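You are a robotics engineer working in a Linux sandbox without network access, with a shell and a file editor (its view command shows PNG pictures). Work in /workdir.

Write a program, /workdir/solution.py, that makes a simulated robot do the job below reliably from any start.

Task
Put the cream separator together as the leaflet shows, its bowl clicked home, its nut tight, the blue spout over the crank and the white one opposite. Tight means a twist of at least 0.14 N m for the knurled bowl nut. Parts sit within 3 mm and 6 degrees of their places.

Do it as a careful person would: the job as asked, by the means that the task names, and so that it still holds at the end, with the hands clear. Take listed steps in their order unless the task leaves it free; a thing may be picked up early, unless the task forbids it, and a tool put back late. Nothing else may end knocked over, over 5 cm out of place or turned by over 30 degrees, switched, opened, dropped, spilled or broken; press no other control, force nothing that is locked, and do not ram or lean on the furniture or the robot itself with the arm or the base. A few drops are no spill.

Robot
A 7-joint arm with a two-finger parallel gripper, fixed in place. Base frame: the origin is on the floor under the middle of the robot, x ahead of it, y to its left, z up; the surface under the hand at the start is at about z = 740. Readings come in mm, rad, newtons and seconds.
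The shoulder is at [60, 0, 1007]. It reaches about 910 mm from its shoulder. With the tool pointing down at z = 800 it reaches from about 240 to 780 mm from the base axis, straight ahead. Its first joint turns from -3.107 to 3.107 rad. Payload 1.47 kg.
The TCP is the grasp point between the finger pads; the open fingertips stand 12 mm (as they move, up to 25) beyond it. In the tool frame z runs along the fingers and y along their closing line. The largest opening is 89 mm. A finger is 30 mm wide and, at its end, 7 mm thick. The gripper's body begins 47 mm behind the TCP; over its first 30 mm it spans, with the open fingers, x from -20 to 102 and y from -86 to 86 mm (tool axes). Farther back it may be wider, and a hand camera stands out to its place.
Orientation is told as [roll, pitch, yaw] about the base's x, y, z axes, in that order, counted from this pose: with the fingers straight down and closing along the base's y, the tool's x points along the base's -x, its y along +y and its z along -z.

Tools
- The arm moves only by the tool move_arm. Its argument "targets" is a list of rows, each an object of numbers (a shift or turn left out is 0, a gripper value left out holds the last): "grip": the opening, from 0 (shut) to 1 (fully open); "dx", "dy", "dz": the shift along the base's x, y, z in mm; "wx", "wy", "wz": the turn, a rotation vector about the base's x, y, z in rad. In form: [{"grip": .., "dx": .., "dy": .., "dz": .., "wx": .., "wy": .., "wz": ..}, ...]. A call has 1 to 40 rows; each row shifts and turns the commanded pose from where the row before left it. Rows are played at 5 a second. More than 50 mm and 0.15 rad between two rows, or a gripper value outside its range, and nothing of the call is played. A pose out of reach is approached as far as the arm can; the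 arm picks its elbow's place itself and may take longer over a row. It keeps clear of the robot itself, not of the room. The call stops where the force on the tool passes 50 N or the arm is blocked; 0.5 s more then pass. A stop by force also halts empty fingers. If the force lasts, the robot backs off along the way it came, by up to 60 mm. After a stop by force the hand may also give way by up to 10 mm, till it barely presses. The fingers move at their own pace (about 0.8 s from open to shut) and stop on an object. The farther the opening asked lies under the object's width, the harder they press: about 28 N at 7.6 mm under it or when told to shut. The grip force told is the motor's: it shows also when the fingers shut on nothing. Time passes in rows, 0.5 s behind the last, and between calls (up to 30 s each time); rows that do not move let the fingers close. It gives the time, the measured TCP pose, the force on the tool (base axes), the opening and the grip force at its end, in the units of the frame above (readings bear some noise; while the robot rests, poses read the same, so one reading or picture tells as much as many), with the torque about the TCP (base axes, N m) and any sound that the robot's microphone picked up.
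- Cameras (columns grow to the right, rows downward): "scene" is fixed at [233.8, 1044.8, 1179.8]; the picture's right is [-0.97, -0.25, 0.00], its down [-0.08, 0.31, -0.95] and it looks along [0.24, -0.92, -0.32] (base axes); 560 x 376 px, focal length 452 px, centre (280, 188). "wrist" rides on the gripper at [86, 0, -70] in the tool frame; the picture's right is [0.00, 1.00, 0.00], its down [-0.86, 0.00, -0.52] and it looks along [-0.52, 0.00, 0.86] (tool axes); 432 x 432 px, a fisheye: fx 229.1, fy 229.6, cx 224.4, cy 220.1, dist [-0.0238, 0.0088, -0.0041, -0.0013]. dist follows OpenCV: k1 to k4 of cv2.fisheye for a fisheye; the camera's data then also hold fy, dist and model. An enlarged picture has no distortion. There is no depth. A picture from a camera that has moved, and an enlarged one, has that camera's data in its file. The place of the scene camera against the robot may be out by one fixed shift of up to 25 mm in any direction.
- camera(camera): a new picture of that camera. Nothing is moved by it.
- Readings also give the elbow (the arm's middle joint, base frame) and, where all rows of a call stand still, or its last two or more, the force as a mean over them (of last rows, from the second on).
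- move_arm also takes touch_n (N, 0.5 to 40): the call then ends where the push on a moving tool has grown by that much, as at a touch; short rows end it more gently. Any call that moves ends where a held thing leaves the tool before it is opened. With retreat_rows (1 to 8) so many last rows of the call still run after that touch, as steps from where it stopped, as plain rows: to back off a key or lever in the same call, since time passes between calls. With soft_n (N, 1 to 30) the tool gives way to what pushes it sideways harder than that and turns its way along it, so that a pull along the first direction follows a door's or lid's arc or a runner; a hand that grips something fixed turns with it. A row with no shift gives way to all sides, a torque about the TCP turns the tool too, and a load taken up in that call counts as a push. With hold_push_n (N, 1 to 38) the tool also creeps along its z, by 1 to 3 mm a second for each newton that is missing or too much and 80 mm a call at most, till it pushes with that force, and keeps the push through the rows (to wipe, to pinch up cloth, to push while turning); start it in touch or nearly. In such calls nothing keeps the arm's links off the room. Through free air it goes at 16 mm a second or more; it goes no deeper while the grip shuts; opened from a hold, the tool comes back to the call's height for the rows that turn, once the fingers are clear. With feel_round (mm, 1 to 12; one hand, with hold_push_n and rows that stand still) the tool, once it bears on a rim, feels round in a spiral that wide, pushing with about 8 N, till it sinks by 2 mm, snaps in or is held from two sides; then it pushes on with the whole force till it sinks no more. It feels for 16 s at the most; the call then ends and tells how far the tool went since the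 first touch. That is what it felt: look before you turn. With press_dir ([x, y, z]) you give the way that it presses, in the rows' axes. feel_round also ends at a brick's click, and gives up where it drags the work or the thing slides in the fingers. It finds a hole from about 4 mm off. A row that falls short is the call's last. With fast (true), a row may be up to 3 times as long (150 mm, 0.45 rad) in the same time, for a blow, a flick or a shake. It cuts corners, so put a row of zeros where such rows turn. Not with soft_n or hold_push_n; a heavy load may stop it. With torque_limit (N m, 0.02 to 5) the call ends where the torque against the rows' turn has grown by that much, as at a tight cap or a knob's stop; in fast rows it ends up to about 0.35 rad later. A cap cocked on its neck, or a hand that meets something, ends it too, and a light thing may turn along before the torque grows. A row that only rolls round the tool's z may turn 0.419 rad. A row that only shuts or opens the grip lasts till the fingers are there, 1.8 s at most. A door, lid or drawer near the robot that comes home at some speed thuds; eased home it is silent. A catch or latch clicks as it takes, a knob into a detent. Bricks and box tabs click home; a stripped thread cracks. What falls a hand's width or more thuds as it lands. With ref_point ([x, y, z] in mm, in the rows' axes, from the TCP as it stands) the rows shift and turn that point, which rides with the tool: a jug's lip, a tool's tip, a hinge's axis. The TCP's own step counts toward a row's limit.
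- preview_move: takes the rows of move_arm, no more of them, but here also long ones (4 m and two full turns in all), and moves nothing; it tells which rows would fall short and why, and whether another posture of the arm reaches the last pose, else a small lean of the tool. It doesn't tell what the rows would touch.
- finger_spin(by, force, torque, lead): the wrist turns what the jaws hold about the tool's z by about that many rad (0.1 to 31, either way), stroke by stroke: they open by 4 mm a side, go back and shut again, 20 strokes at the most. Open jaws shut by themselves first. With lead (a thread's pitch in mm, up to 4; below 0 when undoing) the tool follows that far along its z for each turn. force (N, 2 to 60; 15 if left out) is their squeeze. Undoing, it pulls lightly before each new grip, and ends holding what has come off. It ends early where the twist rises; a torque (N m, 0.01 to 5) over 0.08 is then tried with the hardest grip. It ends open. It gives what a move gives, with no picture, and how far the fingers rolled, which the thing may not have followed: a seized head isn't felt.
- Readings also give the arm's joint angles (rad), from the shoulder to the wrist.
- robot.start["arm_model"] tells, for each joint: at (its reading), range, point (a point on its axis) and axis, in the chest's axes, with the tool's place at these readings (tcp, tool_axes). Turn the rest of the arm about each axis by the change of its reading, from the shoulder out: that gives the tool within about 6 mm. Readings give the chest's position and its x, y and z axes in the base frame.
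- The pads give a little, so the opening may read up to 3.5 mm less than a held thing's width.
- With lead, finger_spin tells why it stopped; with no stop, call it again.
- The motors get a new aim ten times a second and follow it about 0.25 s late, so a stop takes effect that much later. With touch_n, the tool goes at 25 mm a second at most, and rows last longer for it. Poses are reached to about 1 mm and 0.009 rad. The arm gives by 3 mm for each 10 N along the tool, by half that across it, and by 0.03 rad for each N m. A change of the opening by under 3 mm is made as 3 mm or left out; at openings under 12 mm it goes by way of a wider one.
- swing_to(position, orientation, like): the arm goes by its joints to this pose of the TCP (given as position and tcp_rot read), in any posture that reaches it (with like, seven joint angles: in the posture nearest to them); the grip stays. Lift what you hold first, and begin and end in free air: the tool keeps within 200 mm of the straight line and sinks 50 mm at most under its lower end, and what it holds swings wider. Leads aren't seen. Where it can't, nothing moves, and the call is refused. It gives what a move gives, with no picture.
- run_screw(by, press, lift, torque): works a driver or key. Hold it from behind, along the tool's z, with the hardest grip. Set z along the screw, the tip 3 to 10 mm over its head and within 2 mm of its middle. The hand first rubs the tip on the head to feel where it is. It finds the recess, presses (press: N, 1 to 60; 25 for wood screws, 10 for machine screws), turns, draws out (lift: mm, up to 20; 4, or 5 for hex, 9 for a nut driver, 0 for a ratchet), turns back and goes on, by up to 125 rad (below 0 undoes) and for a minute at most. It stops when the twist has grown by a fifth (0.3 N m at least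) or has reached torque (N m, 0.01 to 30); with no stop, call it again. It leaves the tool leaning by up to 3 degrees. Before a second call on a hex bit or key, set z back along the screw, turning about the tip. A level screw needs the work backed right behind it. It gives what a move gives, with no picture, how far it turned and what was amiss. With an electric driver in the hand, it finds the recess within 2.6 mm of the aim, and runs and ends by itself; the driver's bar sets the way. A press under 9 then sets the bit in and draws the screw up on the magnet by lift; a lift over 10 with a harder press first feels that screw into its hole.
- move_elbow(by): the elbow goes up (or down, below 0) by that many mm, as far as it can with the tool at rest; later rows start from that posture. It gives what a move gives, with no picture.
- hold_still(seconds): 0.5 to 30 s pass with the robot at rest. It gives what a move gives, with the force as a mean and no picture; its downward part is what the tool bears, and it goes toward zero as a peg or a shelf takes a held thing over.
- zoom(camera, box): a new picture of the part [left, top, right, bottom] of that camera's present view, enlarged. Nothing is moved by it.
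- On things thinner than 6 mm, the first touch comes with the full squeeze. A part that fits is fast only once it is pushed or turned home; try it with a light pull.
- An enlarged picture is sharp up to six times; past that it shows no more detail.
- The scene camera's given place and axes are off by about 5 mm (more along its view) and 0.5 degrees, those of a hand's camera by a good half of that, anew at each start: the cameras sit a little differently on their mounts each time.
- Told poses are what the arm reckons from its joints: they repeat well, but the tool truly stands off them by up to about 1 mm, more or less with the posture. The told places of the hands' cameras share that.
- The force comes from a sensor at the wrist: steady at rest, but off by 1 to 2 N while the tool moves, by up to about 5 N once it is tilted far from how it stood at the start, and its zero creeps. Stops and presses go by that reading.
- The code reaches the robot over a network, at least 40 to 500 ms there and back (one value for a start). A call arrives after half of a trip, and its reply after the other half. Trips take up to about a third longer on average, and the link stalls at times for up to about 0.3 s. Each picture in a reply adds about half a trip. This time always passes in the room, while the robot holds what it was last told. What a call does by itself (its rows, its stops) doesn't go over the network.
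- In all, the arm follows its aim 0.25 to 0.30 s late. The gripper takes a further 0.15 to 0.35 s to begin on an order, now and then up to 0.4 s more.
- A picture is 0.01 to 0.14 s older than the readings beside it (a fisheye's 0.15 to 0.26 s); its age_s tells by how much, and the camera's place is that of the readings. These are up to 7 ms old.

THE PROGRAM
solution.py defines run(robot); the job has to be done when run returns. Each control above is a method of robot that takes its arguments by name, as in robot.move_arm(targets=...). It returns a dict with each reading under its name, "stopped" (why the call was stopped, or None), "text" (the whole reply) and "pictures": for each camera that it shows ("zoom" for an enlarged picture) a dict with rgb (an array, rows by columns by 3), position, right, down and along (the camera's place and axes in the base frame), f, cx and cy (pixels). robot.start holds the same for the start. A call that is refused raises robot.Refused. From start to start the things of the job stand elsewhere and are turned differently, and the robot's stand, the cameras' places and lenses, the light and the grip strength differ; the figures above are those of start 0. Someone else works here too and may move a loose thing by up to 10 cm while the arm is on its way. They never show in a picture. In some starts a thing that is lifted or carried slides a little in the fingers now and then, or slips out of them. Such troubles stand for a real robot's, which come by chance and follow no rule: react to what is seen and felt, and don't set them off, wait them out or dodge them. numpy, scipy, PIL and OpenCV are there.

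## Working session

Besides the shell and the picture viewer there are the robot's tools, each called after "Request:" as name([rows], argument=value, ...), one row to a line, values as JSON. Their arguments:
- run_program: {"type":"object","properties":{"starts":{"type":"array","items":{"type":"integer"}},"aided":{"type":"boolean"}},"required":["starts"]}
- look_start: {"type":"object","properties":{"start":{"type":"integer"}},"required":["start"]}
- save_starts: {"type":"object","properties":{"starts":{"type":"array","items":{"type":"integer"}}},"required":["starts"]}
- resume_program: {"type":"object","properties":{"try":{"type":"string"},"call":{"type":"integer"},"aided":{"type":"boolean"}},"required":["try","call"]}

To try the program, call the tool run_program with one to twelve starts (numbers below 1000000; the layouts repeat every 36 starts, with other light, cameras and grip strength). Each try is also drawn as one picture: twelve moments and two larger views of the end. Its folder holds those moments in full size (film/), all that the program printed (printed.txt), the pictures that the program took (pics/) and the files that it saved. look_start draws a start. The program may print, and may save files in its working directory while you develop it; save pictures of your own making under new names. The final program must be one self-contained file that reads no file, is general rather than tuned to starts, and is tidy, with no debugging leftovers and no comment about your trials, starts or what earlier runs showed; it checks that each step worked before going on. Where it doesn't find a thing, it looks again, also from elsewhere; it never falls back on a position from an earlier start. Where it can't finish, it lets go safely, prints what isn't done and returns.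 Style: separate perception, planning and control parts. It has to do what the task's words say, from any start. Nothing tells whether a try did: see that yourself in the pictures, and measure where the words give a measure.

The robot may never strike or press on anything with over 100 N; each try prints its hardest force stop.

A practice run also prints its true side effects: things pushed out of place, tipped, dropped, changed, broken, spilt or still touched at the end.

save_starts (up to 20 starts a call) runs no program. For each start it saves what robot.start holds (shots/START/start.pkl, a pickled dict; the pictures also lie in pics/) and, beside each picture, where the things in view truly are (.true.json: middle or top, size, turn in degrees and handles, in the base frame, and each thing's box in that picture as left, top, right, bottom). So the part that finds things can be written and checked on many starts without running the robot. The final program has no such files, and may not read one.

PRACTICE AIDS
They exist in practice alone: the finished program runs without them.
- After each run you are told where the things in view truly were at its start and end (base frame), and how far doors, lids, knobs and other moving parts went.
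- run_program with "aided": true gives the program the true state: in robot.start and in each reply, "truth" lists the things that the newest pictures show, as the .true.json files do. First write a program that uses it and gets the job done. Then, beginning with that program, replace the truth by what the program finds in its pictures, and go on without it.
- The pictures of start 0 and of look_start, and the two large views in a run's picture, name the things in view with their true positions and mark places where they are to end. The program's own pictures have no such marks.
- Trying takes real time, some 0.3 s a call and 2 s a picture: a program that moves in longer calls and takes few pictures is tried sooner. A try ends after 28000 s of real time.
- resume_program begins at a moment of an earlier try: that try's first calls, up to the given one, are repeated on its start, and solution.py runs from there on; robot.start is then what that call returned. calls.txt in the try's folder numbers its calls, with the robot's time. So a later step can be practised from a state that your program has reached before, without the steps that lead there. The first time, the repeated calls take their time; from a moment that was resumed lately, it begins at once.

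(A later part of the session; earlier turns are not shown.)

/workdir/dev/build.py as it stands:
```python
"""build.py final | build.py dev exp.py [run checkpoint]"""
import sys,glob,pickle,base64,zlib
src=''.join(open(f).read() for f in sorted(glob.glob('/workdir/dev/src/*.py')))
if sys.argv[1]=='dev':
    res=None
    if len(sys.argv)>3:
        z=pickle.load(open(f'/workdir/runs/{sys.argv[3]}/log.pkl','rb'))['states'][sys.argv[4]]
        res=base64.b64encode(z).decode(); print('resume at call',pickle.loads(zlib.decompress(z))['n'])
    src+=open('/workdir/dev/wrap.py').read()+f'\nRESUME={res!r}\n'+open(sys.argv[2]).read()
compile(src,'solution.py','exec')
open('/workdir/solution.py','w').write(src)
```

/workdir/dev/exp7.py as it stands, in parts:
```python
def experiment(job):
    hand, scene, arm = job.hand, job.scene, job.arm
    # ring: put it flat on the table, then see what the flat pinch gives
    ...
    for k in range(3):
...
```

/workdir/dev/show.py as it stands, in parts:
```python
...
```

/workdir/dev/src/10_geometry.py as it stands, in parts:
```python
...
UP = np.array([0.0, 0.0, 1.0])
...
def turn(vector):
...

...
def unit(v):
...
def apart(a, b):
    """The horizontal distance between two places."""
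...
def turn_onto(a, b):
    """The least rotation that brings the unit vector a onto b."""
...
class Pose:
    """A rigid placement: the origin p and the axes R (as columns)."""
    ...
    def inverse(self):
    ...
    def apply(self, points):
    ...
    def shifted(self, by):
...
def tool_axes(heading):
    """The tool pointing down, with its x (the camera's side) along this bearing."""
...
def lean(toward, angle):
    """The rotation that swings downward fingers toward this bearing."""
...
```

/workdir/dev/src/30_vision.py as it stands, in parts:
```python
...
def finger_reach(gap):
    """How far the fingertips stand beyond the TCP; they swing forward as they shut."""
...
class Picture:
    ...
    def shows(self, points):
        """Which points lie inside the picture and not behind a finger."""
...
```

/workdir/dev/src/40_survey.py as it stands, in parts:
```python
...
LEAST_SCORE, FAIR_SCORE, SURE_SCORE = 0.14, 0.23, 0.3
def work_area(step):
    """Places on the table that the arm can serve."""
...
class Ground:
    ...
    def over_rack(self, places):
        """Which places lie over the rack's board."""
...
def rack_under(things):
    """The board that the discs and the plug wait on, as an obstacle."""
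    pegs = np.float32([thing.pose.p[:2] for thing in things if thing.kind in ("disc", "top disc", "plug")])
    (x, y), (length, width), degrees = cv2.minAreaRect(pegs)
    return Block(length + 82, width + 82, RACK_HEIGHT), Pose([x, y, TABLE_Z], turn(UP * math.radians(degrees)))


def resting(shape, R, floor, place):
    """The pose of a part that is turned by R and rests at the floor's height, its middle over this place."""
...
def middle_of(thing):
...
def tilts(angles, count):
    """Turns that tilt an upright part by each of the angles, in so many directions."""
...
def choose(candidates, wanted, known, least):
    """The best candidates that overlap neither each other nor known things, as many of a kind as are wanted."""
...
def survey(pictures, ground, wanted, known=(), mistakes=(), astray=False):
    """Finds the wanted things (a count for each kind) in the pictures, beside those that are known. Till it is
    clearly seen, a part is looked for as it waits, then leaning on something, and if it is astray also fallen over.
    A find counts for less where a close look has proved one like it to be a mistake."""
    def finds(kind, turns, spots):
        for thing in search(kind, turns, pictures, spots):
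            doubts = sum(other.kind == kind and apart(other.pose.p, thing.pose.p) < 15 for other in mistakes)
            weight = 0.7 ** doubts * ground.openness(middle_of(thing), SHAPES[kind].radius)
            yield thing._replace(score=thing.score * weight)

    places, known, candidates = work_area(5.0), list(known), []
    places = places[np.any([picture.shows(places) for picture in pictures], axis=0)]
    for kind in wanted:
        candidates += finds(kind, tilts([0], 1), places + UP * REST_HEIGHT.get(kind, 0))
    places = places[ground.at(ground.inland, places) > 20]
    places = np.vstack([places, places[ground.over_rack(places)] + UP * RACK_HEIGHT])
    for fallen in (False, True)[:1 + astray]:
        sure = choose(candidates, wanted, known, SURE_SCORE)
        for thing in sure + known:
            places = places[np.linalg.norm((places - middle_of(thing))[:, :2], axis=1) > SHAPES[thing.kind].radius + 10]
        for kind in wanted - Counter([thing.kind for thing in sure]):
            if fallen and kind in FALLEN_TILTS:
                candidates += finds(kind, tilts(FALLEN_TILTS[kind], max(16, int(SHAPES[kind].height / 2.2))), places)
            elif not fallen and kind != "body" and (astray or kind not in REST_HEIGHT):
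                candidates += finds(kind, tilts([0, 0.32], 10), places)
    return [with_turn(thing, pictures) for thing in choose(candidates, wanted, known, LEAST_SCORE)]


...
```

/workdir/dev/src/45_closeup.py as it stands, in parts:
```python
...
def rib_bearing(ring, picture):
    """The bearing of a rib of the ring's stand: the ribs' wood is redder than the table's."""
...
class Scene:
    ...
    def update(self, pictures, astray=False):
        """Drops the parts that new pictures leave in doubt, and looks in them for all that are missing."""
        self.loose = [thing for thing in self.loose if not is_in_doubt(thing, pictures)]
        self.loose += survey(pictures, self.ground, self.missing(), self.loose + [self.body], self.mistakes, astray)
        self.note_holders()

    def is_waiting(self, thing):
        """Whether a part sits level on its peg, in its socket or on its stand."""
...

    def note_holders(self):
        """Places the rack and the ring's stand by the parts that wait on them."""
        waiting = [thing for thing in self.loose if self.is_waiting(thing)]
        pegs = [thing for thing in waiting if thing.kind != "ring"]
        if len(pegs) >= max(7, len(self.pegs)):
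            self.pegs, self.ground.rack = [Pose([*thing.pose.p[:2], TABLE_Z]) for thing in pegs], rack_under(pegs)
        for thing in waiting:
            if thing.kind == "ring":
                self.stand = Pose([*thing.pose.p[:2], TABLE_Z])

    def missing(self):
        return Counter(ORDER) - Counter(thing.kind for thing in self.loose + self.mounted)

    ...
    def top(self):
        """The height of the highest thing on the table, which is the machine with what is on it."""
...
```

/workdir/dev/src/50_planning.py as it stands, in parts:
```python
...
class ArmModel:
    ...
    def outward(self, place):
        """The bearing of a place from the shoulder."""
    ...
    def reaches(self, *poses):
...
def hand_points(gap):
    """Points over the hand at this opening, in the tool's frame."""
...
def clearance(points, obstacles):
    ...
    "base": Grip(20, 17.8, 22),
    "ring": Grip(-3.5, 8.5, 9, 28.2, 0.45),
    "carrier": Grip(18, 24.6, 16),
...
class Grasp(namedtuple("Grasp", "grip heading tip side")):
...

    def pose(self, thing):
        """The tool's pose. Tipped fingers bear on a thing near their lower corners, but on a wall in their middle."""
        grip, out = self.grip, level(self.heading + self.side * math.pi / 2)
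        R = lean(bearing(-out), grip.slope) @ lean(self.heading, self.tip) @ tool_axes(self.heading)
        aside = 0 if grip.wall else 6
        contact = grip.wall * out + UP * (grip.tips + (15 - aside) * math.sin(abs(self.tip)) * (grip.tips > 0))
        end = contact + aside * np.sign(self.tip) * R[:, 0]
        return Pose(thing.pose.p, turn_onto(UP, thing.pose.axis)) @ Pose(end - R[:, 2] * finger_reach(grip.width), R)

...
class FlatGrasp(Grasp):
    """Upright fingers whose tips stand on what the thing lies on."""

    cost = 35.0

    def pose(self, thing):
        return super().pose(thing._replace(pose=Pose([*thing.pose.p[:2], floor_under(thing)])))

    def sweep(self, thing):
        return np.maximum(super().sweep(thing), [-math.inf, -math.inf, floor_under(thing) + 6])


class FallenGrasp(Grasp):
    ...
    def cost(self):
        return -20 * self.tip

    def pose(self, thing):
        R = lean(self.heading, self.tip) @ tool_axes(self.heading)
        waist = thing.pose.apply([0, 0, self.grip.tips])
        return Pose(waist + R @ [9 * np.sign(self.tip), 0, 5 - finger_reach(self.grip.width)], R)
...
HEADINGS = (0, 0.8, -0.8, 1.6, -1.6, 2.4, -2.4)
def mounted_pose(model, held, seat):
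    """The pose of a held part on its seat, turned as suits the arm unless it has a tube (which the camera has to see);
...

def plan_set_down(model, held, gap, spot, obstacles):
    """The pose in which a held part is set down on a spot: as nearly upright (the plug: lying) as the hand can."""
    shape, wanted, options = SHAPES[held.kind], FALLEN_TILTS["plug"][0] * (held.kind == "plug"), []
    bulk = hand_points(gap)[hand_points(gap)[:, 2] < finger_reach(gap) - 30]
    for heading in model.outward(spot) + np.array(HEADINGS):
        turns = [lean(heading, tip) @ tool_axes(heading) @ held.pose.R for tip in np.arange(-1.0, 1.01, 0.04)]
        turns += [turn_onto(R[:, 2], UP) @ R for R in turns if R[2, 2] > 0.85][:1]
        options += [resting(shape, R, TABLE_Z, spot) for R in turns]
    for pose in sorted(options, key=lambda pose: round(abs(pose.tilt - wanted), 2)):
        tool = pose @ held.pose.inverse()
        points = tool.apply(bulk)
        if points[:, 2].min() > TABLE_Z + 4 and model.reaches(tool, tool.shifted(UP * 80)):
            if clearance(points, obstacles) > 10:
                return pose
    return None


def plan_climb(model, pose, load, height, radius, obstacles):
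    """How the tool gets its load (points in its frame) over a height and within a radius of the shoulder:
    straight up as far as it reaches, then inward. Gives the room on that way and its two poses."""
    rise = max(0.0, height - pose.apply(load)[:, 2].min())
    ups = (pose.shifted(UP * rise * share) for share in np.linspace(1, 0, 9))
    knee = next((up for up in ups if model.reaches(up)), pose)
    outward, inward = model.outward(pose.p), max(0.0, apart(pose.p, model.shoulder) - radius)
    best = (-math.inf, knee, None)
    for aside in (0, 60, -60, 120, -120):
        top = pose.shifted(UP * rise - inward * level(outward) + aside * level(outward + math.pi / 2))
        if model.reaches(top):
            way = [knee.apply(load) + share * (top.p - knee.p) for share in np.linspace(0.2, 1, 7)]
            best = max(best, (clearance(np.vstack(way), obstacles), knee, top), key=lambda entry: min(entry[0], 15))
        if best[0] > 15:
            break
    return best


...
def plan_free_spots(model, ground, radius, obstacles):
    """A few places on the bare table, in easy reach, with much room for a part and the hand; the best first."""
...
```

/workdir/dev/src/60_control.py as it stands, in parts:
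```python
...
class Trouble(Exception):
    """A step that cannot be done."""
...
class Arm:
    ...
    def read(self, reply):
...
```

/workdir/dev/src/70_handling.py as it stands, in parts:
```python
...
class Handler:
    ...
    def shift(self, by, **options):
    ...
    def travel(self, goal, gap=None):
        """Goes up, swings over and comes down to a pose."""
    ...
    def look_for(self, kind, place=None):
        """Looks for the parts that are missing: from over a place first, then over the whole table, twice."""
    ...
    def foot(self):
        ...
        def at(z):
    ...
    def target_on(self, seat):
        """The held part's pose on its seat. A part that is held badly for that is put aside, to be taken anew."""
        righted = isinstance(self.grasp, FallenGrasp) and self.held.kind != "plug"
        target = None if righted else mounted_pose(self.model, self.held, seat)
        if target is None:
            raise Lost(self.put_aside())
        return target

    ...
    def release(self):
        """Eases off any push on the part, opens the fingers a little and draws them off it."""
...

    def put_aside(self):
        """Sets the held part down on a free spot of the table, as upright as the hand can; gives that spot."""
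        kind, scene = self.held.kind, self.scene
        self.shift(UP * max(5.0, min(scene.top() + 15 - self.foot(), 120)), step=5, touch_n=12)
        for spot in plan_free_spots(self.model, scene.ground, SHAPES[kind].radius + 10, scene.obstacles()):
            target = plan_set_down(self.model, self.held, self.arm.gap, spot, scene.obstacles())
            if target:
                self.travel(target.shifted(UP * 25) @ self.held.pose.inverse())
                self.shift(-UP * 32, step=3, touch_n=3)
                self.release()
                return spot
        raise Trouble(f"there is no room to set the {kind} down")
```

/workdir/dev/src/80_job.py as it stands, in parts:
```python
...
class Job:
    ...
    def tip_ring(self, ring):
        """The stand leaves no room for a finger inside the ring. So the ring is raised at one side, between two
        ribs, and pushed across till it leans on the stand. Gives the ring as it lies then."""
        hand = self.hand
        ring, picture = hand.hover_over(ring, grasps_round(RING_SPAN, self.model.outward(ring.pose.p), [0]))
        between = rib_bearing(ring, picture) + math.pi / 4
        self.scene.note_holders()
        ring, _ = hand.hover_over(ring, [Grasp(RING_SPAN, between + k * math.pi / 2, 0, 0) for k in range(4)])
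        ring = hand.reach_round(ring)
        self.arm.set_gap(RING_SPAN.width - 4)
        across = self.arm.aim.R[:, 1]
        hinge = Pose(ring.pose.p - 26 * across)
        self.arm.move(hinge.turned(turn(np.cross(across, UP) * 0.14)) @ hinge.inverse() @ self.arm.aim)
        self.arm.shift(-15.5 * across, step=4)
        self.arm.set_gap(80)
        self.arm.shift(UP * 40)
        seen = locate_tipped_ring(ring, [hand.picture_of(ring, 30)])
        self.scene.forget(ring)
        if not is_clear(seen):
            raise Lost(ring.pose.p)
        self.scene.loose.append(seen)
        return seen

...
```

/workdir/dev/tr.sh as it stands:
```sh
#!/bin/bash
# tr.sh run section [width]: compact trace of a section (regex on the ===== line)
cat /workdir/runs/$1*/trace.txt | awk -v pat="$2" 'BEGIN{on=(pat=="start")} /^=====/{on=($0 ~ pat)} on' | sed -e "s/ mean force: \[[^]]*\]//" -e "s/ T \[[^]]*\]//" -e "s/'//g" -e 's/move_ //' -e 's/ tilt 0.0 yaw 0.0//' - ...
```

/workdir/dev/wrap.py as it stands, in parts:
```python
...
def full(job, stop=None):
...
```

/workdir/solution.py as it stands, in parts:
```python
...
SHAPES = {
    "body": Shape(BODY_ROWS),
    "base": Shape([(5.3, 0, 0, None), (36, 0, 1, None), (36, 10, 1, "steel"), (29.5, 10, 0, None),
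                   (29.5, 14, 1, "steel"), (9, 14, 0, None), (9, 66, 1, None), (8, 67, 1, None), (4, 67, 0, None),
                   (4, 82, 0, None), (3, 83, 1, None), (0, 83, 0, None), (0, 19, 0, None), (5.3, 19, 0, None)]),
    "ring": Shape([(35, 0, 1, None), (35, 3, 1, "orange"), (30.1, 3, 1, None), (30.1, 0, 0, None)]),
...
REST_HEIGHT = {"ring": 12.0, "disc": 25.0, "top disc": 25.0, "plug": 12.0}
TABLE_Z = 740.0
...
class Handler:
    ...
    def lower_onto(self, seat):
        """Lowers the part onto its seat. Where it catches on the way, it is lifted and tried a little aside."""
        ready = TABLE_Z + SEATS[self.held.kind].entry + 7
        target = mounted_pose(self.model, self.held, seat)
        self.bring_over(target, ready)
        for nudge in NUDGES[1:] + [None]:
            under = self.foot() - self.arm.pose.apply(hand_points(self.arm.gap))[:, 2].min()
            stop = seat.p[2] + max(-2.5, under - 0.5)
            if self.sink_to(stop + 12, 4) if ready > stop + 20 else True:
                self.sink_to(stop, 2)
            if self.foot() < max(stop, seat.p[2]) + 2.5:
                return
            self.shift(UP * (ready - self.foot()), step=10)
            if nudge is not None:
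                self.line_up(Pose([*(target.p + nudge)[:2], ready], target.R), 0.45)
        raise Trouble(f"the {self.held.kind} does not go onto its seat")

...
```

View /tmp/m.png

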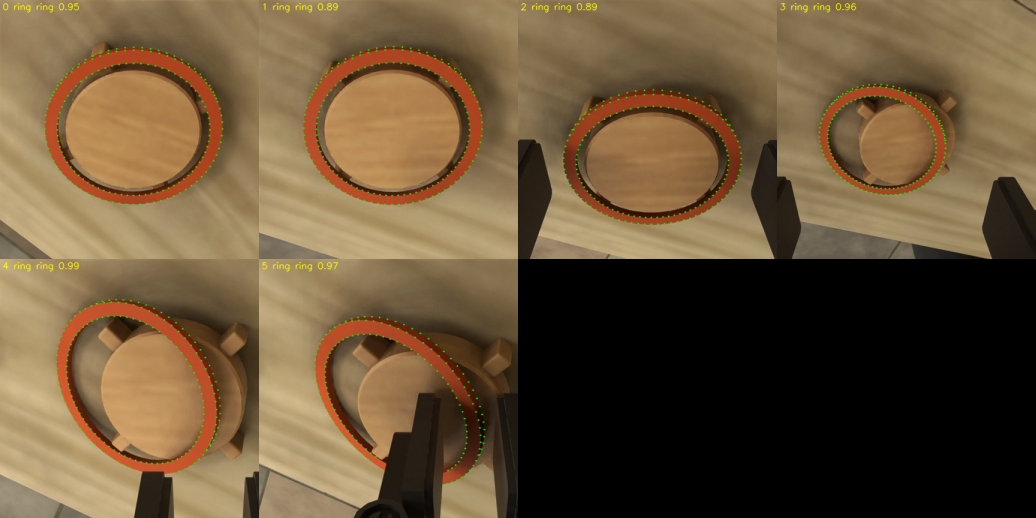

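```bash
cd /workdir; for r in 040_start4 040_start6 041_start1 041_start5 041_start7 041_start8 041_start9 045_start0 045_start2 045_start3; do echo == $r; dev/tr.sh $r ring 150 | awk '/TIPPED/{on=1} on' | grep -E -A6 -m1 "touch_n: 4" | grep -v "^ #.*d: \[0.0, 0.0, [23]5" ; dev/tr.sh $r ring 150 | awk '/TIPPED/{on=1} on' | grep -B1 -m1 "touch_n: 4" | head -1; done
```

```text
== 040_start4
 #97 {touch_n: 4, d: [-2.7, 0.1, -18.3]} t152 [447.3, 209.4, 781.9] F [-0.3, -0.3, 0.4] gap 17.6 0.1 TOUCH
p30 SEE ring [415.35 211.06 750.55] tilt 16.9 yaw 0.3 moved [ 0.02 -0.22 -0.42] share 0.97
 #99 {d: [0.0, 0.0, 0.0], g: 0.0} t154 [447.3, 209.4, 781.9] F [-0.4, 0.0, 0.0] gap 9.0 27.7
p31 HELD ring d [-0.88 -0.46 -0.36] w [ 0.21  0.66 -0.1 ] share 0.90 world [414.68 210.69 810.96] tilt 17.0 yaw 0.1
 #103 {d: [0.0, 0.0, 181.2]} t159 [446.9, 209.2, 1022.5] F [-0.2, 0.0, -0.4] gap 9.0 28.1 
 #96 {d: [-6.7, 0.6, -42.0]} t150 [449.2, 210.0, 798.6] F [-0.3, -0.4, 0.2] gap 17.6 0.0 
== 040_start6
 #106 {touch_n: 4, d: [0.0, 2.9, -18.3]} t196 [425.0, 242.6, 781.8] F [-0.2, 0.4, 0.2] gap 17.5 0.0 TOUCH
p33 SEE ring [424.76 274.51 750.25] tilt 16.5 yaw 0.0 moved [ 0.03  0.13 -0.3 ] share 0.96
 #108 {d: [0.0, 0.0, 0.0], g: 0.0} t199 [424.1, 241.9, 781.8] F [-0.4, -0.1, 1.1] gap 8.7 27.5
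p34 HELD ring d [-0.41 -0.25 -0.5 ] w [ 0.67  0.2  -0.03] share 0.93 world [424.61 274.63 810.38] tilt 15.9 yaw 0.1
 #112 {d: [0.0, 0.0, 180.7]} t206 [423.6, 241.9, 1021.3] F [-0.2, 0.0, -0.2] gap 8.7 28.2 
 #105 {d: [-0.2, 6.6, -42.2]} t194 [424.1, 239.5, 798.2] F [0.0, 0.2, 0.2] gap 17.5 0.1 
== 041_start1
 #98 {touch_n: 4, d: [0.0, -0.0, -18.0]} t151 [405.2, 227.5, 767.6] F [0.3, -0.2, 0.2] gap 83.8 0.2 
p30 SEE ring [405.43 227.58 752.12] tilt 0.1 yaw 0.0 moved [0.3  0.24 0.  ] share 0.95
 #100 {d: [0.0, 0.0, 0.0], g: 66.0} t153 [405.2, 227.6, 767.8] F [0.2, 0.0, 0.7] gap 69.4 8.8
 #101 {d: [-0.2, 2.4, 3.5]} t154 [405.8, 229.6, 771.6] F [0.2, 0.0, 0.2] gap 68.8 6.4 
 #102 {d: [-1.4, 15.4, -0.0]} t156 [404.2, 245.6, 772.4] F [1.3, -0.6, 2.3] gap 66.6 1.0 the held thing left the tool; the commanded pose is now the m
 #103 {d: [0.0, 0.0, 0.0], g: 80.0} t157 [404.1, 245.6, 772.4] F [0.5, 0.0, -0.1] gap 80.3 0.1
 #104 {d: [0.0, 0.0, 40.0]} t158 [404.2, 245.5, 812.5] F [0.0, -0.4, 0.2] gap 80.3 0.0 
 #97 {d: [-0.2, -0.3, -43.0]} t150 [405.5, 227.8, 785.8] F [0.2, -0.3, 0.5] gap 83.8 0.1 
== 041_start5
 #92 {touch_n: 4, d: [-2.3, 1.6, -18.3]} t150 [445.6, 245.5, 781.0] F [-0.2, 0.0, 0.9] gap 17.7 0.1 TOUCH
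p28 SEE ring [419.57 263.46 750.55] tilt 17.2 yaw 1.4 moved [ 0.13  0.05 -0.1 ] share 0.96
 #94 {d: [0.0, 0.0, 0.0], g: 0.0} t152 [445.6, 245.3, 781.1] F [-0.3, -0.4, 0.8] gap 8.8 28.3
p29 HELD ring d [-1.03 -0.52  0.07] w [ 1.05  1.54 -0.23] share 0.92 world [419.17 263.38 810.83] tilt 16.3 yaw 0.7
 #98 {d: [0.0, 0.0, 180.9]} t157 [445.5, 245.1, 1021.7] F [-0.3, 0.0, -0.4] gap 8.8 27.2 
 #91 {d: [-5.4, 3.1, -42.2]} t148 [448.4, 244.3, 798.6] F [-0.8, -0.1, 0.1] gap 17.7 0.0 
== 041_start7
 #92 {touch_n: 4, d: [-1.2, 2.7, -18.3]} t146 [375.0, 350.8, 782.0] F [0.1, 0.0, 0.8] gap 17.5 0.0 TOUCH
p28 SEE ring [362.47 380.23 750.31] tilt 16.8 yaw 0.2 moved [ 0.48  0.2  -0.27] share 0.98
 #94 {d: [0.0, 0.0, 0.0], g: 0.0} t148 [374.9, 350.7, 781.9] F [-0.1, -0.2, 0.1] gap 8.9 26.8
p29 HELD ring d [-1.45 -1.09 -0.75] w [ 2.04  0.86 -0.16] share 0.95 world [361.62 380.9  810.63] tilt 14.7 yaw -0.1
 #98 {d: [0.0, 0.0, 178.6]} t154 [374.8, 350.6, 1019.7] F [-0.1, 0.2, -0.7] gap 8.9 28.0 
 #91 {d: [-2.5, 6.3, -42.0]} t145 [376.0, 348.6, 798.6] F [-0.2, -0.1, 0.2] gap 17.5 0.0 
== 041_start8
 #114 {touch_n: 4, d: [-2.8, 0.1, -18.3]} t201 [364.2, 328.0, 781.2] F [-0.1, -1.7, 2.9] gap 17.3 0.2 
p35 SEE ring [332.16 329.04 750.72] tilt 17.1 yaw 0.2 moved [ 0.26 -0.06  0.08] share 0.90
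 #116 {d: [0.0, 0.0, 0.0], g: 0.0} t204 [364.4, 328.0, 780.8] F [1.2, 0.3, 2.0] gap 8.4 27.5
p36 ! SLID ring d [-0.45 -0.58 -0.4 ] w [ 3.    0.19 -0.03] share 0.94 world [331.05 328.6  809.92] tilt 14.0 yaw 0.2
 #120 {d: [0.0, 0.0, 179.9]} t210 [363.7, 327.6, 1020.1] F [0.1, -0.2, -0.6] gap 8.4 28.0 
 #113 {d: [-6.6, 0.4, -42.4]} t200 [365.9, 328.4, 798.6] F [0.0, -0.3, -0.1] gap 17.7 0.1 
== 041_start9
 #94 {touch_n: 4, d: [-2.4, 1.3, -18.3]} t182 [377.7, 311.0, 782.0] F [-0.2, 0.6, 0.6] gap 17.0 0.1 TOUCH
p29 SEE ring [349.73 325.91 750.42] tilt 16.9 yaw 1.0 moved [ 0.51 -0.05 -0.1 ] share 0.98
 #96 {d: [0.0, 0.0, 0.0], g: 0.0} t186 [377.8, 310.8, 782.0] F [0.1, 0.1, -0.5] gap 8.9 27.8
p30 HELD ring d [-0.53 -0.64 -0.58] w [ 0.62  0.14 -0.03] share 0.95 world [348.85 326.29 810.7 ] tilt 16.3 yaw 1.0
 #100 {d: [0.0, 0.0, 179.9]} t192 [377.0, 310.6, 1021.9] F [0.1, -0.2, -0.4] gap 8.9 27.6 
 #93 {d: [-5.8, 2.9, -42.3]} t180 [379.7, 309.5, 797.4] F [0.4, -0.3, -0.7] gap 17.8 0.0 
== 045_start0
 #78 {touch_n: 4, d: [-0.2, 2.9, -18.3]} t160 [383.5, 222.5, 781.9] F [-0.2, 0.3, 0.6] gap 17.7 0.0 TOUCH
p27 SEE ring [381.58 254.95 750.19] tilt 16.8 yaw 0.3 moved [ 0.1   0.13 -0.14] share 0.98
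 #80 {d: [0.0, 0.0, 0.0], g: 0.0} t164 [383.5, 222.4, 781.8] F [-0.3, 0.0, 0.0] gap 8.7 28.1
p28 ! SLID ring d [-0.54 -0.6  -1.54] w [ 2.79  1.14 -0.52] share 0.97 world [381.13 254.88 811.05] tilt 14.1 yaw 0.6
 #84 {d: [0.0, 0.0, 112.5]} t170 [383.2, 222.6, 954.2] F [0.2, 0.3, -0.2] gap 8.7 27.8 
 #77 {d: [-0.4, 6.5, -42.3]} t158 [384.1, 221.0, 798.4] F [-0.1, 0.3, 0.0] gap 17.7 0.0 
== 045_start2
 #78 {touch_n: 4, d: [-2.9, -0.1, -18.3]} t142 [449.6, 267.7, 781.0] F [0.6, -1.7, 3.1] gap 17.1 0.0 
p27 SEE ring [417.66 267.07 750.45] tilt 16.8 yaw -0.0 moved [0.49 0.72 0.14] share 0.94
 #80 {d: [0.0, 0.0, 0.0], g: 0.0} t145 [449.8, 267.8, 780.5] F [1.6, -0.1, 1.8] gap 8.4 27.6
p28 ! SLID ring d [-0.18 -0.82 -1.03] w [ 3.64 -0.87 -1.15] share 0.89 world [416.41 267.34 810.37] tilt 13.0 yaw 1.5
! INJECTED ring [449.2, 267.7, 952.1]
 #77 {d: [-6.8, -0.5, -42.2]} t141 [452.5, 268.2, 798.6] F [0.8, -0.5, 0.2] gap 17.1 0.0 
== 045_start3
 #78 {touch_n: 4, d: [-0.8, 2.8, -18.3]} t151 [502.6, 108.6, 781.5] F [0.4, 0.1, 0.7] gap 16.6 0.0 TOUCH
p27 SEE ring [493.94 140.05 750.5 ] tilt 16.8 yaw 1.4 moved [-0.02  0.01 -0.17] share 0.93
 #80 {d: [0.0, 0.0, 0.0], g: 0.0} t154 [502.5, 108.5, 781.5] F [0.0, -0.2, -0.1] gap 9.0 29.0
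p28 HELD ring d [-0.29  0.13  0.01] w [ 0.41  0.   -0.  ] share 0.92 world [494.63 139.75 810.37] tilt 16.4 yaw 1.4
 #84 {d: [0.0, 0.0, 115.4]} t159 [502.8, 108.7, 956.9] F [-0.2, -0.8, -0.3] gap 9.0 27.8 
 #77 {d: [-1.9, 6.3, -42.2]} t149 [503.2, 106.0, 798.8] F [0.4, -0.4, 0.0] gap 16.6 0.0 
```

```bash
cd /workdir; sed -i 's/"ring": Grip(-3.5, 8.5, 9, 28.2, 0.45)/"ring": Grip(-2.6, 8.5, 9, 28.4, 0.45)/' dev/src/50_planning.py; grep -n '"ring": Grip' dev/src/50_planning.py; python3 dev/build.py dev dev/exp7.py 041_start7 0
```

```text
72:    "ring": Grip(-2.6, 8.5, 9, 28.4, 0.45),
89:FLAT_GRIPS = {"disc": Grip(0, 54, 6), "ring": Grip(0, 8.5, 9, 30.5)}
resume at call 68
```

Request:
resume_program(try="041_start7", call=68)

```text
start 7: the program ran to its end; ended at 318 s after 137 calls; force stops 0; side effects: none; picture: runs/048_start7/film.png
truly, at the start (base frame, mm): bowl ring middle [368.0, 366.0, 753.0], turned -63.0 degrees; disc carrier middle [671.0, 393.0, 762.0], turned 111.0 degrees; separator disc middle [503.0, 545.0, 771.0], turned -90.0 degrees; separator disc middle [503.0, 475.0, 771.0], turned -90.0 degrees; separator disc middle [503.0, 405.0, 771.0], turned -90.0 degrees; separator disc middle [503.0, 335.0, 771.0], turned -90.0 degrees; separator disc middle [587.0, 545.0, 771.0], turned -90.0 degrees; separator disc middle [587.0, 475.0, 771.0], turned -90.0 degrees; separator disc middle [587.0, 405.0, 771.0], turned -90.0 degrees; top disc middle [587.0, 335.0, 777.0], turned -90.0 degrees; bowl hood middle [410.0, 525.0, 768.0], turned 3.0 degrees; skim milk spout middle [425.0, 80.0, 764.0], turned 138.0 degrees; cream spout middle [490.0, -412.0, 756.0], turned 174.0 degrees; float chamber middle [487.0,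 -176.0, 763.0], turned 167.0 degrees; milk float middle [689.0, 244.0, 750.0], turned -167.0 degrees; milk tank middle [791.0, -336.0, 784.0], turned 54.0 degrees
truly, at the end (base frame, mm): bowl ring middle [611.0, -281.0, 741.0], turned -81.0 degrees; disc carrier middle [671.0, 393.0, 762.0], turned 111.0 degrees; separator disc middle [503.0, 545.0, 771.0], turned -90.0 degrees; separator disc middle [503.0, 475.0, 771.0], turned -90.0 degrees; separator disc middle [503.0, 405.0, 771.0], turned -90.0 degrees; separator disc middle [503.0, 335.0, 771.0], turned -90.0 degrees; separator disc middle [587.0, 545.0, 771.0], turned -90.0 degrees; separator disc middle [587.0, 475.0, 771.0], turned -90.0 degrees; separator disc middle [587.0, 405.0, 771.0], turned -90.0 degrees; top disc middle [587.0, 335.0, 777.0], turned -90.0 degrees; bowl hood middle [410.0, 525.0, 768.0], turned 3.0 degrees; skim milk spout middle [425.0, 80.0, 764.0], turned 138.0 degrees; cream spout middle [490.0, -412.0, 756.0], turned 174.0 degrees; float chamber middle [487.0, -176.0, 763.0], turned 167.0 degrees; milk float middle [689.0, 244.0, 750.0], turned -167.0 degrees; milk tank middle [791.0, -336.0, 784.0], turned 54.0 degrees
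! held [  0.44 -30.85  24.56] 3.12771624741573 7.9
! held [ -0.37 -30.87  24.68] 3.1383632953516702 8.2
! held [  0.45 -30.9   24.63] 3.137846016362299 7.9
```

```bash
cd /workdir; dev/tr.sh 048 "ring|try 0" 170 | awk '/TIPPED/{on=1} on' | tail -62;  python3 dev/show.py 048 5:14 5 0.5
```

```text
GRASP ring heading 0.48 (out 0.90) tip 0.00 side -1
 #86 {d: [0.0, 0.0, 192.1]} t138 [359.4, 382.2, 1003.1] F [0.2, 0.2, -0.6] gap 79.9 0.1 
 #87 swing {} t139 [381.2, 343.2, 1003.8] F [0.2, -0.4, -0.1] gap 79.9 0.0 
 #88 {d: [0.0, 0.0, 0.0], g: 17.5} t141 [381.1, 343.3, 1003.8] F [-0.3, 0.3, 0.0] gap 18.2 0.2
 #89 {d: [0.0, 0.0, -163.5]} t142 [380.8, 343.7, 840.8] F [0.0, 0.2, 0.2] gap 18.2 0.0 
p4 SEE ring [361.63 379.82 750.52] tilt 16.9 yaw 1.0 moved [0.47 0.24 0.55] share 0.98
 #91 {d: [-2.7, 6.1, -41.9]} t144 [377.5, 349.5, 798.1] F [-0.2, -0.1, 0.1] gap 18.2 0.1 
 #92 {touch_n: 4, d: [-1.2, 2.4, -17.4]} t146 [376.4, 352.0, 781.9] F [0.0, 0.4, 0.4] gap 18.2 0.1 TOUCH
p5 SEE ring [361.43 379.81 750.38] tilt 16.8 yaw 0.9 moved [-0.2  -0.02 -0.14] share 0.98
 #94 {d: [0.0, 0.0, 0.0], g: 0.0} t148 [376.4, 351.7, 782.2] F [-0.2, -0.5, 0.8] gap 8.9 28.0
 #95 {touch_n: 15, d: [0.0, 0.0, 25.0]} t149 [376.5, 351.9, 807.0] F [-0.2, 0.0, -0.4] gap 8.9 27.6 
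 #96 {d: [0.0, 0.0, 35.0]} t150 [376.2, 351.4, 841.1] F [-0.2, -0.1, -0.1] gap 8.9 28.0 
p6 HELD ring d [ 0.16 -0.74  0.16] w [-0.17 -0.69  0.35] share 0.94 world [361.88 380.7  809.6 ] tilt 17.0 yaw 0.8
 #98 {touch_n: 12, d: [0.0, 0.0, 120.0]} t156 [376.5, 351.1, 962.4] F [0.0, -0.2, -0.1] gap 8.9 28.2 
 #99 {d: [0.0, 0.0, 61.5]} t158 [376.6, 351.3, 1023.0] F [0.2, 0.1, -0.4] gap 8.9 28.3 
 #100 swing {} t161 [585.0, -127.5, 1008.8] F [0.1, 0.2, 0.0] gap 8.9 27.4 
 #101 {d: [47.1, -11.6, 0.0]} t163 [631.4, -140.7, 1008.6] F [-0.1, 0.1, -0.3] gap 8.9 28.1 
 #102 {d: [0.0, 0.0, -222.6]} t165 [630.9, -140.6, 786.2] F [-0.1, -0.1, -0.1] gap 8.9 27.6 
 #103 {touch_n: 3, d: [0.0, 0.0, -32.0]} t167 [631.6, -140.7, 767.2] F [-0.5, -0.5, 0.2] gap 8.9 28.3 TOUCH
 #104 {d: [0.0, 0.0, 0.0], g: 14.8} t168 [632.2, -140.7, 768.0] F [1.1, 0.5, 2.1] gap 14.5 0.1
 #105 {d: [-2.4, -24.3, 50.0]} t169 [628.3, -164.5, 816.2] F [-0.3, 0.1, -0.2] gap 14.5 0.0 
 #106 {d: [0.0, 0.0, 197.5]} t171 [628.6, -164.9, 1013.6] F [-0.1, 0.2, -0.6] gap 14.5 0.1 
 #107 swing {} t173 [527.1, -130.2, 1060.4] F [0.0, -0.1, 0.3] gap 14.5 0.1 
 #108 {d: [0.0, 0.0, 0.0], g: 88.8} t175 [527.1, -130.5, 1060.1] F [-0.2, 0.1, 0.1] gap 88.8 0.1
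p7  #110 swing {} t177 [543.7, -34.1, 1060.1] F [0.0, -0.3, 0.0] gap 88.8 0.1 
p8 SURVEY {ring: 1} -> ring [ 635 -101   12] t0 0.46
 #112 hold_ {seconds: 0.5} t178 [543.5, -34.6, 1060.1] F [-0.2, -0.4, 0.0] gap 88.8 0.0
== checkpoint flat call 112
===== try 0
GRASP ring heading -0.42 (out -0.17) tip 0.00 side -1
 #113 swing {} t180 [622.7, -128.7, 993.1] F [-0.2, -0.1, -0.1] gap 88.8 0.0 
 #114 {d: [0.0, 0.0, 0.0], g: 17.5} t182 [622.6, -128.6, 993.4] F [0.0, 0.2, 0.0] gap 17.2 0.1
 #115 {d: [0.0, 0.0, -158.4]} t184 [622.4, -129.3, 834.9] F [0.0, -0.3, 0.0] gap 17.2 0.1 
p9 SEE ring [ 636.47 -100.19  740.21] tilt 0.0 yaw -0.0 moved [  1.47   0.81 -11.79] share 0.97
GRASP ring heading -0.42 (out -0.17) tip 0.00 side -1
 #117 {d: [0.0, 0.0, 171.3]} t186 [622.4, -129.4, 1006.1] F [-0.3, 0.1, -0.4] gap 17.2 0.0 
 #118 swing {} t187 [624.3, -128.3, 1006.6] F [-0.2, -0.3, -0.1] gap 17.2 0.2 
 #119 {d: [0.0, 0.0, -183.1]} t189 [624.6, -128.2, 823.4] F [0.0, -0.1, 0.6] gap 17.2 0.1 
p10 SEE ring [ 636.43 -100.44  740.21] tilt 0.0 yaw -0.0 moved [-0.03 -0.24  0.  ] share 0.90
 #121 {d: [-0.0, -0.2, -43.0]} t190 [623.9, -128.1, 780.3] F [0.3, -0.2, 0.4] gap 17.2 0.2 
 #122 {touch_n: 4, d: [0.0, -0.0, -15.0]} t192 [623.7, -128.4, 765.6] F [0.2, -0.3, 0.5] gap 17.2 0.0 
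p11 SEE ring [ 636.31 -100.16  740.21] tilt 0.0 yaw -0.0 moved [-0.13  0.27  0.  ] share 0.94
 #124 {touch_n: 2, d: [0.0, 0.0, -6.0]} t193 [623.6, -128.3, 765.6] F [-0.3, 0.0, 0.3] gap 17.2 0.0 TOUCH
 #125 {d: [0.0, 0.0, -6.0]} t194 [623.8, -128.3, 765.5] F [-6.1, 1.2, 11.2] gap 17.2 0.6 
 #126 {d: [0.0, 0.0, 0.0], g: 3.5} t196 [625.2, -128.8, 765.4] F [-2.5, 0.2, 10.3] gap 7.9 21.7
 #127 {d: [0.0, 0.0, 6.0]} t197 [623.8, -128.4, 765.5] F [0.4, -0.3, 1.0] gap 7.9 21.3 
 #128 {touch_n: 15, d: [0.0, 0.0, 25.0]} t199 [624.3, -128.5, 790.8] F [-0.3, -0.1, -0.2] gap 7.9 21.8 
 #129 {d: [0.0, 0.0, 35.0]} t199 [622.8, -127.9, 825.0] F [-0.2, 0.2, -0.5] gap 7.9 21.8 
p12 HELD ring d [ 0.6  -0.02 -0.8 ] w [ 0.91 -0.07  0.  ] share 0.92 world [ 636.5  -100.5   801.15] tilt 0.9 yaw 0.1
! held [  0.44 -30.85  24.56] 3.12771624741573 7.9
 #131 {touch_n: 12, d: [0.0, 0.0, 120.0]} t206 [623.5, -128.4, 945.4] F [-0.4, -0.1, -0.2] gap 7.9 21.6 
 #132 {d: [0.0, 0.0, 61.1]} t207 [623.9, -128.5, 1006.5] F [-0.1, -0.1, -0.7] gap 7.9 21.0 
 #133 swing {} t208 [596.6, -308.3, 1006.2] F [-0.3, -0.5, -0.3] gap 7.9 21.2 
 #134 {d: [0.0, 0.0, -216.1]} t210 [597.6, -306.6, 789.9] F [0.1, -0.1, 0.0] gap 7.9 21.5 
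 #135 {touch_n: 3, d: [0.0, 0.0, -32.0]} t213 [597.6, -306.7, 765.5] F [-0.4, 0.0, 1.0] gap 7.9 22.0 TOUCH
 #136 {d: [0.0, 0.0, 0.0], g: 14.8} t214 [597.7, -306.9, 765.8] F [-0.3, -0.5, 0.7] gap 15.2 0.0
 #137 {d: [0.4, 0.7, 53.0]} t216 [597.7, -305.6, 817.7] F [0.0, -0.1, 0.1] gap 15.2 0.1 
 #138 {d: [0.0, 0.0, 175.4]} t218 [597.8, -305.7, 991.9] F [-0.2, 0.0, -0.7] gap 15.2 0.1 
 #139 swing {} t220 [496.7, -280.0, 1059.6] F [-0.1, -0.1, 0.1] gap 15.2 0.1 
 #140 {d: [0.0, 0.0, 0.0], g: 88.8} t222 [497.4, -279.5, 1059.8] F [-0.3, -0.1, 0.2] gap 88.4 0.0
p13  #142 swing {} t225 [543.1, -189.0, 1060.0] F [0.0, -0.2, 0.1] gap 88.4 0.1 
p14 SURVEY {ring: 1} -> ring [ 610 -280   12] t0 0.42
```

View /tmp/m.png

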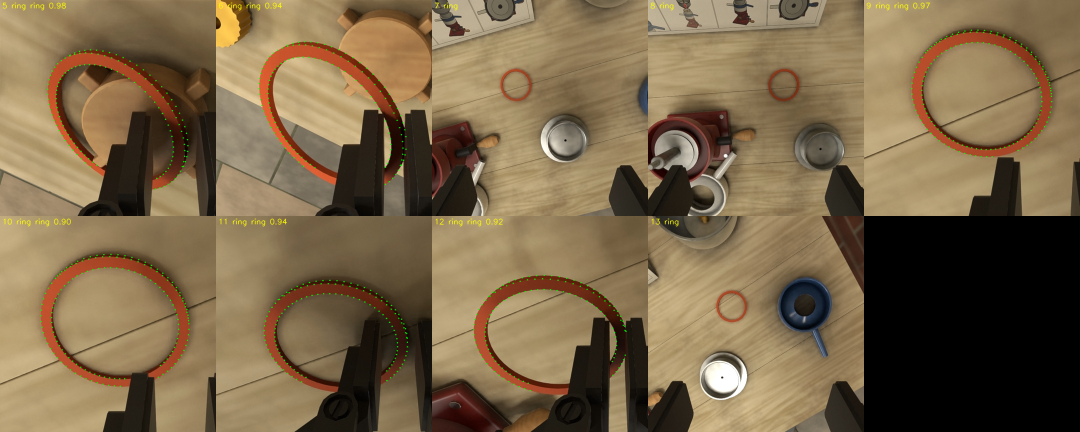

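```bash
cd /workdir; python3 - <<'E'
def sub(f, a, b):
    s=open(f).read(); assert s.count(a)==1, (f,a,s.count(a))
    open(f,'w').write(s.replace(a,b))
def between(f,a,b,new):
    s=open(f).read(); i=s.index(a); j=s.index(b,i) if b else len(s)
    open(f,'w').write(s[:i]+new+s[j:])
f='dev/src/40_survey.py'
between(f,'    places, known, candidates = work_area(5.0)','    return [with_turn','''    places, known, candidates = work_area(5.0), list(known), []
    places = places[np.any([picture.shows(places) for picture in pictures], axis=0)]
    floor = (places + np.outer(ground.over_rack(places), UP * RACK_HEIGHT))[ground.at(ground.inland, places) > 20]
    for kind in wanted:
        for spots in [places + UP * REST_HEIGHT.get(kind, 0)] + [floor] * astray:
            candidates += finds(kind, tilts([0], 1), spots)
    for fallen in (False, True)[:1 + astray]:
        sure = choose(candidates, wanted, known, SURE_SCORE)
        for thing in sure + known:
            floor = floor[np.linalg.norm((floor - middle_of(thing))[:, :2], axis=1) > SHAPES[thing.kind].radius + 10]
        for kind in wanted - Counter([thing.kind for thing in sure]):
            if fallen and kind in FALLEN_TILTS:
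                candidates += finds(kind, tilts(FALLEN_TILTS[kind], max(16, int(SHAPES[kind].height / 2.2))), floor)
            elif not fallen and kind != "body" and (astray or kind not in REST_HEIGHT):
                candidates += finds(kind, tilts([0.32], 10), floor)
''')
f='dev/src/45_closeup.py'
sub(f,'        self.note_holders()\n','        self.note_rack()\n')
between(f,'    def note_holders(self):','    def missing(self):','''    def note_rack(self):
        """Places the rack by the parts that wait on it, unless its known pegs account for them."""
        waiting = [thing for thing in self.loose if self.is_waiting(thing) and thing.kind != "ring"]
        if sum(all(apart(thing.pose.p, peg.p) > 12 for peg in self.pegs) for thing in waiting) > 1:
            self.pegs, self.ground.rack = [Pose([*thing.pose.p[:2], TABLE_Z]) for thing in waiting], rack_under(waiting)

''')
sub('dev/src/40_survey.py','''    pegs = np.float32([thing.pose.p[:2] for thing in things if thing.kind in ("disc", "top disc", "plug")])
    (x, y), (length, width), degrees = cv2.minAreaRect(pegs)''','''    (x, y), (length, width), degrees = cv2.minAreaRect(np.float32([thing.pose.p[:2] for thing in things]))''')
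f='dev/src/50_planning.py'
between(f,'def plan_set_down(','def plan_climb(','''def poses_on_spot(model, held, spot):
    """Poses in which the hand may set a part down on a spot, the most nearly upright (for the plug: lying) first."""
    wanted, poses = FALLEN_TILTS["plug"][0] * (held.kind == "plug"), []
    for heading in model.outward(spot) + np.array(HEADINGS):
        turns = [lean(heading, tip) @ tool_axes(heading) @ held.pose.R for tip in np.arange(-1.0, 1.01, 0.04)]
        turns += [turn_onto(R[:, 2], UP) @ R for R in turns if R[2, 2] > 0.85][:1]
        poses += [resting(SHAPES[held.kind], R, TABLE_Z, spot) for R in turns]
    return sorted(poses, key=lambda pose: round(abs(pose.tilt - wanted), 2))


def poses_on_stand(model, held, stand):
    """Poses in which the held ring leans on its stand, with the pinched wall uppermost."""
    for heading in model.outward(stand.p) + np.array(HEADINGS):
        ring = Pose([0, 0, 0], tool_axes(heading)) @ held.pose
        far = unit(ring.p * [1, 1, 0])
        R = turn(np.cross(UP, far) * 0.33) @ turn_onto(ring.axis, UP) @ ring.R
        yield resting(SHAPES["ring"], R, TABLE_Z, stand.p + 20 * far)


def plan_set_down(model, held, gap, poses, obstacles):
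    """The first of these poses of a held part that the arm reaches with the hand clear of all else, or None."""
    bulk = hand_points(gap)[hand_points(gap)[:, 2] < finger_reach(gap) - 30]
    for pose in poses:
        tool = pose @ held.pose.inverse()
        points = tool.apply(bulk)
        if points[:, 2].min() > TABLE_Z + 4 and clearance(points, obstacles) > 10:
            if model.reaches(tool, tool.shifted(UP * 80)):
                return pose
    return None


''')
sub(f,'''    def pose(self, thing):
        """The tool's pose. Tipped''','''    def serves_to_mount(self, kind):
        return True

    def pose(self, thing):
        """The tool's pose. Tipped''')
sub(f,'''    cost = 35.0
''','''    cost = 35.0

    def serves_to_mount(self, kind):
        return kind != "ring"
''')
sub(f,'''        return -20 * self.tip
''','''        return -20 * self.tip

    def serves_to_mount(self, kind):
        return kind == "plug"
''')
f='dev/src/70_handling.py'
sub(f,'''        righted = isinstance(self.grasp, FallenGrasp) and self.held.kind != "plug"
        target = None if righted else mounted_pose(self.model, self.held, seat)
        if target is None:
''','''        target = mounted_pose(self.model, self.held, seat)
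        if target is None or not self.grasp.serves_to_mount(self.held.kind):
''')
between(f,'    def put_aside(self):',None,'''    def put_aside(self):
        """Sets the held part down where it can be taken anew, and gives that place:
        the ring against its stand, any other part on a free spot of the table."""
        held, scene, obstacles = self.held, self.scene, self.scene.obstacles()
        self.shift(UP * max(5.0, min(scene.top() + 15 - self.foot(), 120)), step=5, touch_n=12)
        choices = [poses_on_stand(self.model, held, scene.stand)] if held.kind == "ring" and scene.stand else []
        spots = plan_free_spots(self.model, scene.ground, SHAPES[held.kind].radius + 10, obstacles)
        for poses in choices + [poses_on_spot(self.model, held, spot) for spot in spots]:
            target = plan_set_down(self.model, held, self.arm.gap, poses, obstacles)
            if target:
                self.travel(target.shifted(UP * 25) @ held.pose.inverse())
                self.shift(-UP * 32, step=3, touch_n=3)
                self.release()
                return target.p
        raise Trouble(f"there is no room to set the {held.kind} down")
''')
f='dev/src/80_job.py'
sub(f,'''        between = rib_bearing(ring, picture) + math.pi / 4
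        self.scene.note_holders()
''','''        if not self.scene.is_waiting(ring):
            return ring
        self.scene.stand = Pose([*ring.pose.p[:2], TABLE_Z])
        between = rib_bearing(ring, picture) + math.pi / 4
''')
E
cat > dev/exp7.py <<'E'
def experiment(job):
    hand, scene, arm = job.hand, job.scene, job.arm
    scene.stand = Pose([367.4, 366.6, 740]); scene.loose = [t for t in scene.loose if t.kind != 'ring']
    hand.look_for('ring', np.array([635, -101, 740.]))
    full(job, 2)
E
python3 dev/build.py dev dev/exp7.py 048_start7 flat
```

```text
resume at call 112
```

Request:
resume_program(try="048_start7", call=112)

```text
start 7: the program ran to its end; ended at 261 s after 58 calls; force stops 0; side effects: none; picture: runs/049_start7/film.png
truly, at the start (base frame, mm): bowl ring middle [368.0, 366.0, 753.0], turned -63.0 degrees; disc carrier middle [671.0, 393.0, 762.0], turned 111.0 degrees; separator disc middle [503.0, 545.0, 771.0], turned -90.0 degrees; separator disc middle [503.0, 475.0, 771.0], turned -90.0 degrees; separator disc middle [503.0, 405.0, 771.0], turned -90.0 degrees; separator disc middle [503.0, 335.0, 771.0], turned -90.0 degrees; separator disc middle [587.0, 545.0, 771.0], turned -90.0 degrees; separator disc middle [587.0, 475.0, 771.0], turned -90.0 degrees; separator disc middle [587.0, 405.0, 771.0], turned -90.0 degrees; top disc middle [587.0, 335.0, 777.0], turned -90.0 degrees; bowl hood middle [410.0, 525.0, 768.0], turned 3.0 degrees; skim milk spout middle [425.0, 80.0, 764.0], turned 138.0 degrees; cream spout middle [490.0, -412.0, 756.0], turned 174.0 degrees; float chamber middle [487.0, -176.0, 763.0], turned 167.0 degrees; milk float middle [689.0, 244.0, 750.0], turned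 -167.0 degrees; milk tank middle [791.0, -336.0, 784.0], turned 54.0 degrees
truly, at the end (base frame, mm): bowl ring middle [530.0, 99.0, 874.0], turned -69.0 degrees; disc carrier middle [671.0, 393.0, 762.0], turned 111.0 degrees; separator disc middle [503.0, 545.0, 771.0], turned -90.0 degrees; separator disc middle [503.0, 475.0, 771.0], turned -90.0 degrees; separator disc middle [503.0, 405.0, 771.0], turned -90.0 degrees; separator disc middle [503.0, 335.0, 771.0], turned -90.0 degrees; separator disc middle [587.0, 545.0, 771.0], turned -90.0 degrees; separator disc middle [587.0, 475.0, 771.0], turned -90.0 degrees; separator disc middle [587.0, 405.0, 771.0], turned -90.0 degrees; top disc middle [587.0, 335.0, 777.0], turned -90.0 degrees; bowl hood middle [410.0, 525.0, 768.0], turned 3.0 degrees; skim milk spout middle [425.0, 80.0, 764.0], turned 138.0 degrees; cream spout middle [490.0, -412.0, 756.0], turned 174.0 degrees; float chamber middle [487.0, -176.0, 763.0], turned 167.0 degrees; milk float middle [689.0, 244.0, 750.0], turned -167.0 degrees; milk tank middle [791.0, -336.0, 784.0], turned 54.0 degrees
! LOST ring [352.56 379.27 751.34] ['set_on', 'lay_ring', 'target_on'] call 137
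! done
```

```bash
cd /workdir; dev/tr.sh 049 "start" 170 >/dev/null; grep -v "^ #.*picture" runs/049*/trace.txt | sed -e "s/ mean force: \[[^]]*\]//" -e "s/ T \[[^]]*\]//" -e "s/'//g" | cut -c1-150 | grep -E "^[A-Z!]|touch_n: [23]|g: 14"; python3 dev/show.py 049 4:16 6 0.42
```

```text
SURVEY {ring: 1} -> ring [ 636 -101    0] t0 0.78
GRASP ring heading -0.42 (out -0.17) tip 0.00 side -1
SEE ring [ 636.18 -100.03  740.  ] tilt 0.0 yaw 0.0 moved [0.18 0.97 0.  ] share 0.95
SEE ring [ 636.22 -100.17  740.  ] tilt 0.0 yaw 0.0 moved [ 0.04 -0.14  0.  ] share 0.91
 #124 move_ {touch_n: 2, d: [0.0, 0.0, -6.0]} t195 [624.1, -127.9, 765.7] F [-0.6, 0.2, 0.8] gap 17.2 0.1 stopped in row 3: TOUCH
HELD ring d [ 0.44 -0.5  -1.64] w [ 1.66 -0.95 -0.03] share 0.92 world [ 636.79 -100.25  800.98] tilt 1.9 yaw 0.1
 #135 move_ {touch_n: 3, d: [0.0, 0.0, -32.0]} t216 [368.4, 365.8, 783.9] F [-0.2, 0.2, -0.1] gap 7.9 22.6 stopped in row 11: TOUCH
 #136 move_ {d: [0.0, 0.0, 0.0], g: 14.8} t218 [368.3, 365.8, 783.9] F [-0.3, 0.0, -0.1] gap 15.2 0.0
! LOST ring [352.56 379.27 751.34] [set_on, lay_ring, target_on] call 137
SURVEY {ring: 1} -> ring [355 379   0] t0 0.60
GRASP ring heading 0.91 (out 0.91) tip 0.00 side -1
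SEE ring [353.48 379.52 750.52] tilt 17.1 yaw 0.7 moved [-1.52  0.52 10.52] share 0.98
GRASP ring heading 1.00 (out 0.91) tip 0.00 side -1
SEE ring [353.39 380.04 750.73] tilt 17.2 yaw 0.7 moved [-0.08  0.53  0.22] share 0.98
SEE ring [353.55 380.26 750.2 ] tilt 16.8 yaw 0.7 moved [ 0.15  0.22 -0.53] share 0.98
HELD ring d [-1.03 -0.56 -0.14] w [-0.38  0.74 -0.37] share 0.94 world [352.59 380.41 810.9 ] tilt 17.2 yaw 0.8
HELD ring d [ 0.06  0.08 -0.06] w [-0.16 -0.04  0.02] share 0.94 world [529.58 102.3  960.73] tilt 5.4 yaw -45.1
 #163 move_ {touch_n: 3, d: [0.0, 0.0, -73.9]} t254 [538.1, 65.4, 911.9] F [0.0, 0.1, 0.1] gap 8.2 27.7 
HELD ring d [ 0.01 -0.04  0.09] w [-0.03 -0.59 -1.39] share 0.85 world [529.33 102.57 887.31] tilt 5.4 yaw -43.5
 #165 move_ {touch_n: 2, d: [0.0, 0.0, -9.7]} t256 [538.1, 65.3, 902.3] F [0.0, -0.1, 0.1] gap 8.2 27.7 
 #166 move_ {touch_n: 2, d: [0.4, -1.8, 0.0]} t257 [539.2, 63.2, 901.8] F [0.2, -0.1, 0.1] gap 8.2 27.8 
 #167 move_ {d: [0.0, 0.0, 0.0], g: 14.8} t259 [539.2, 63.4, 901.8] F [-0.1, 0.3, 0.2] gap 15.2 0.0
ON ring [0.7  0.72 0.29] tilt 0.2 yaw 0.0 share 0.76
! done
```

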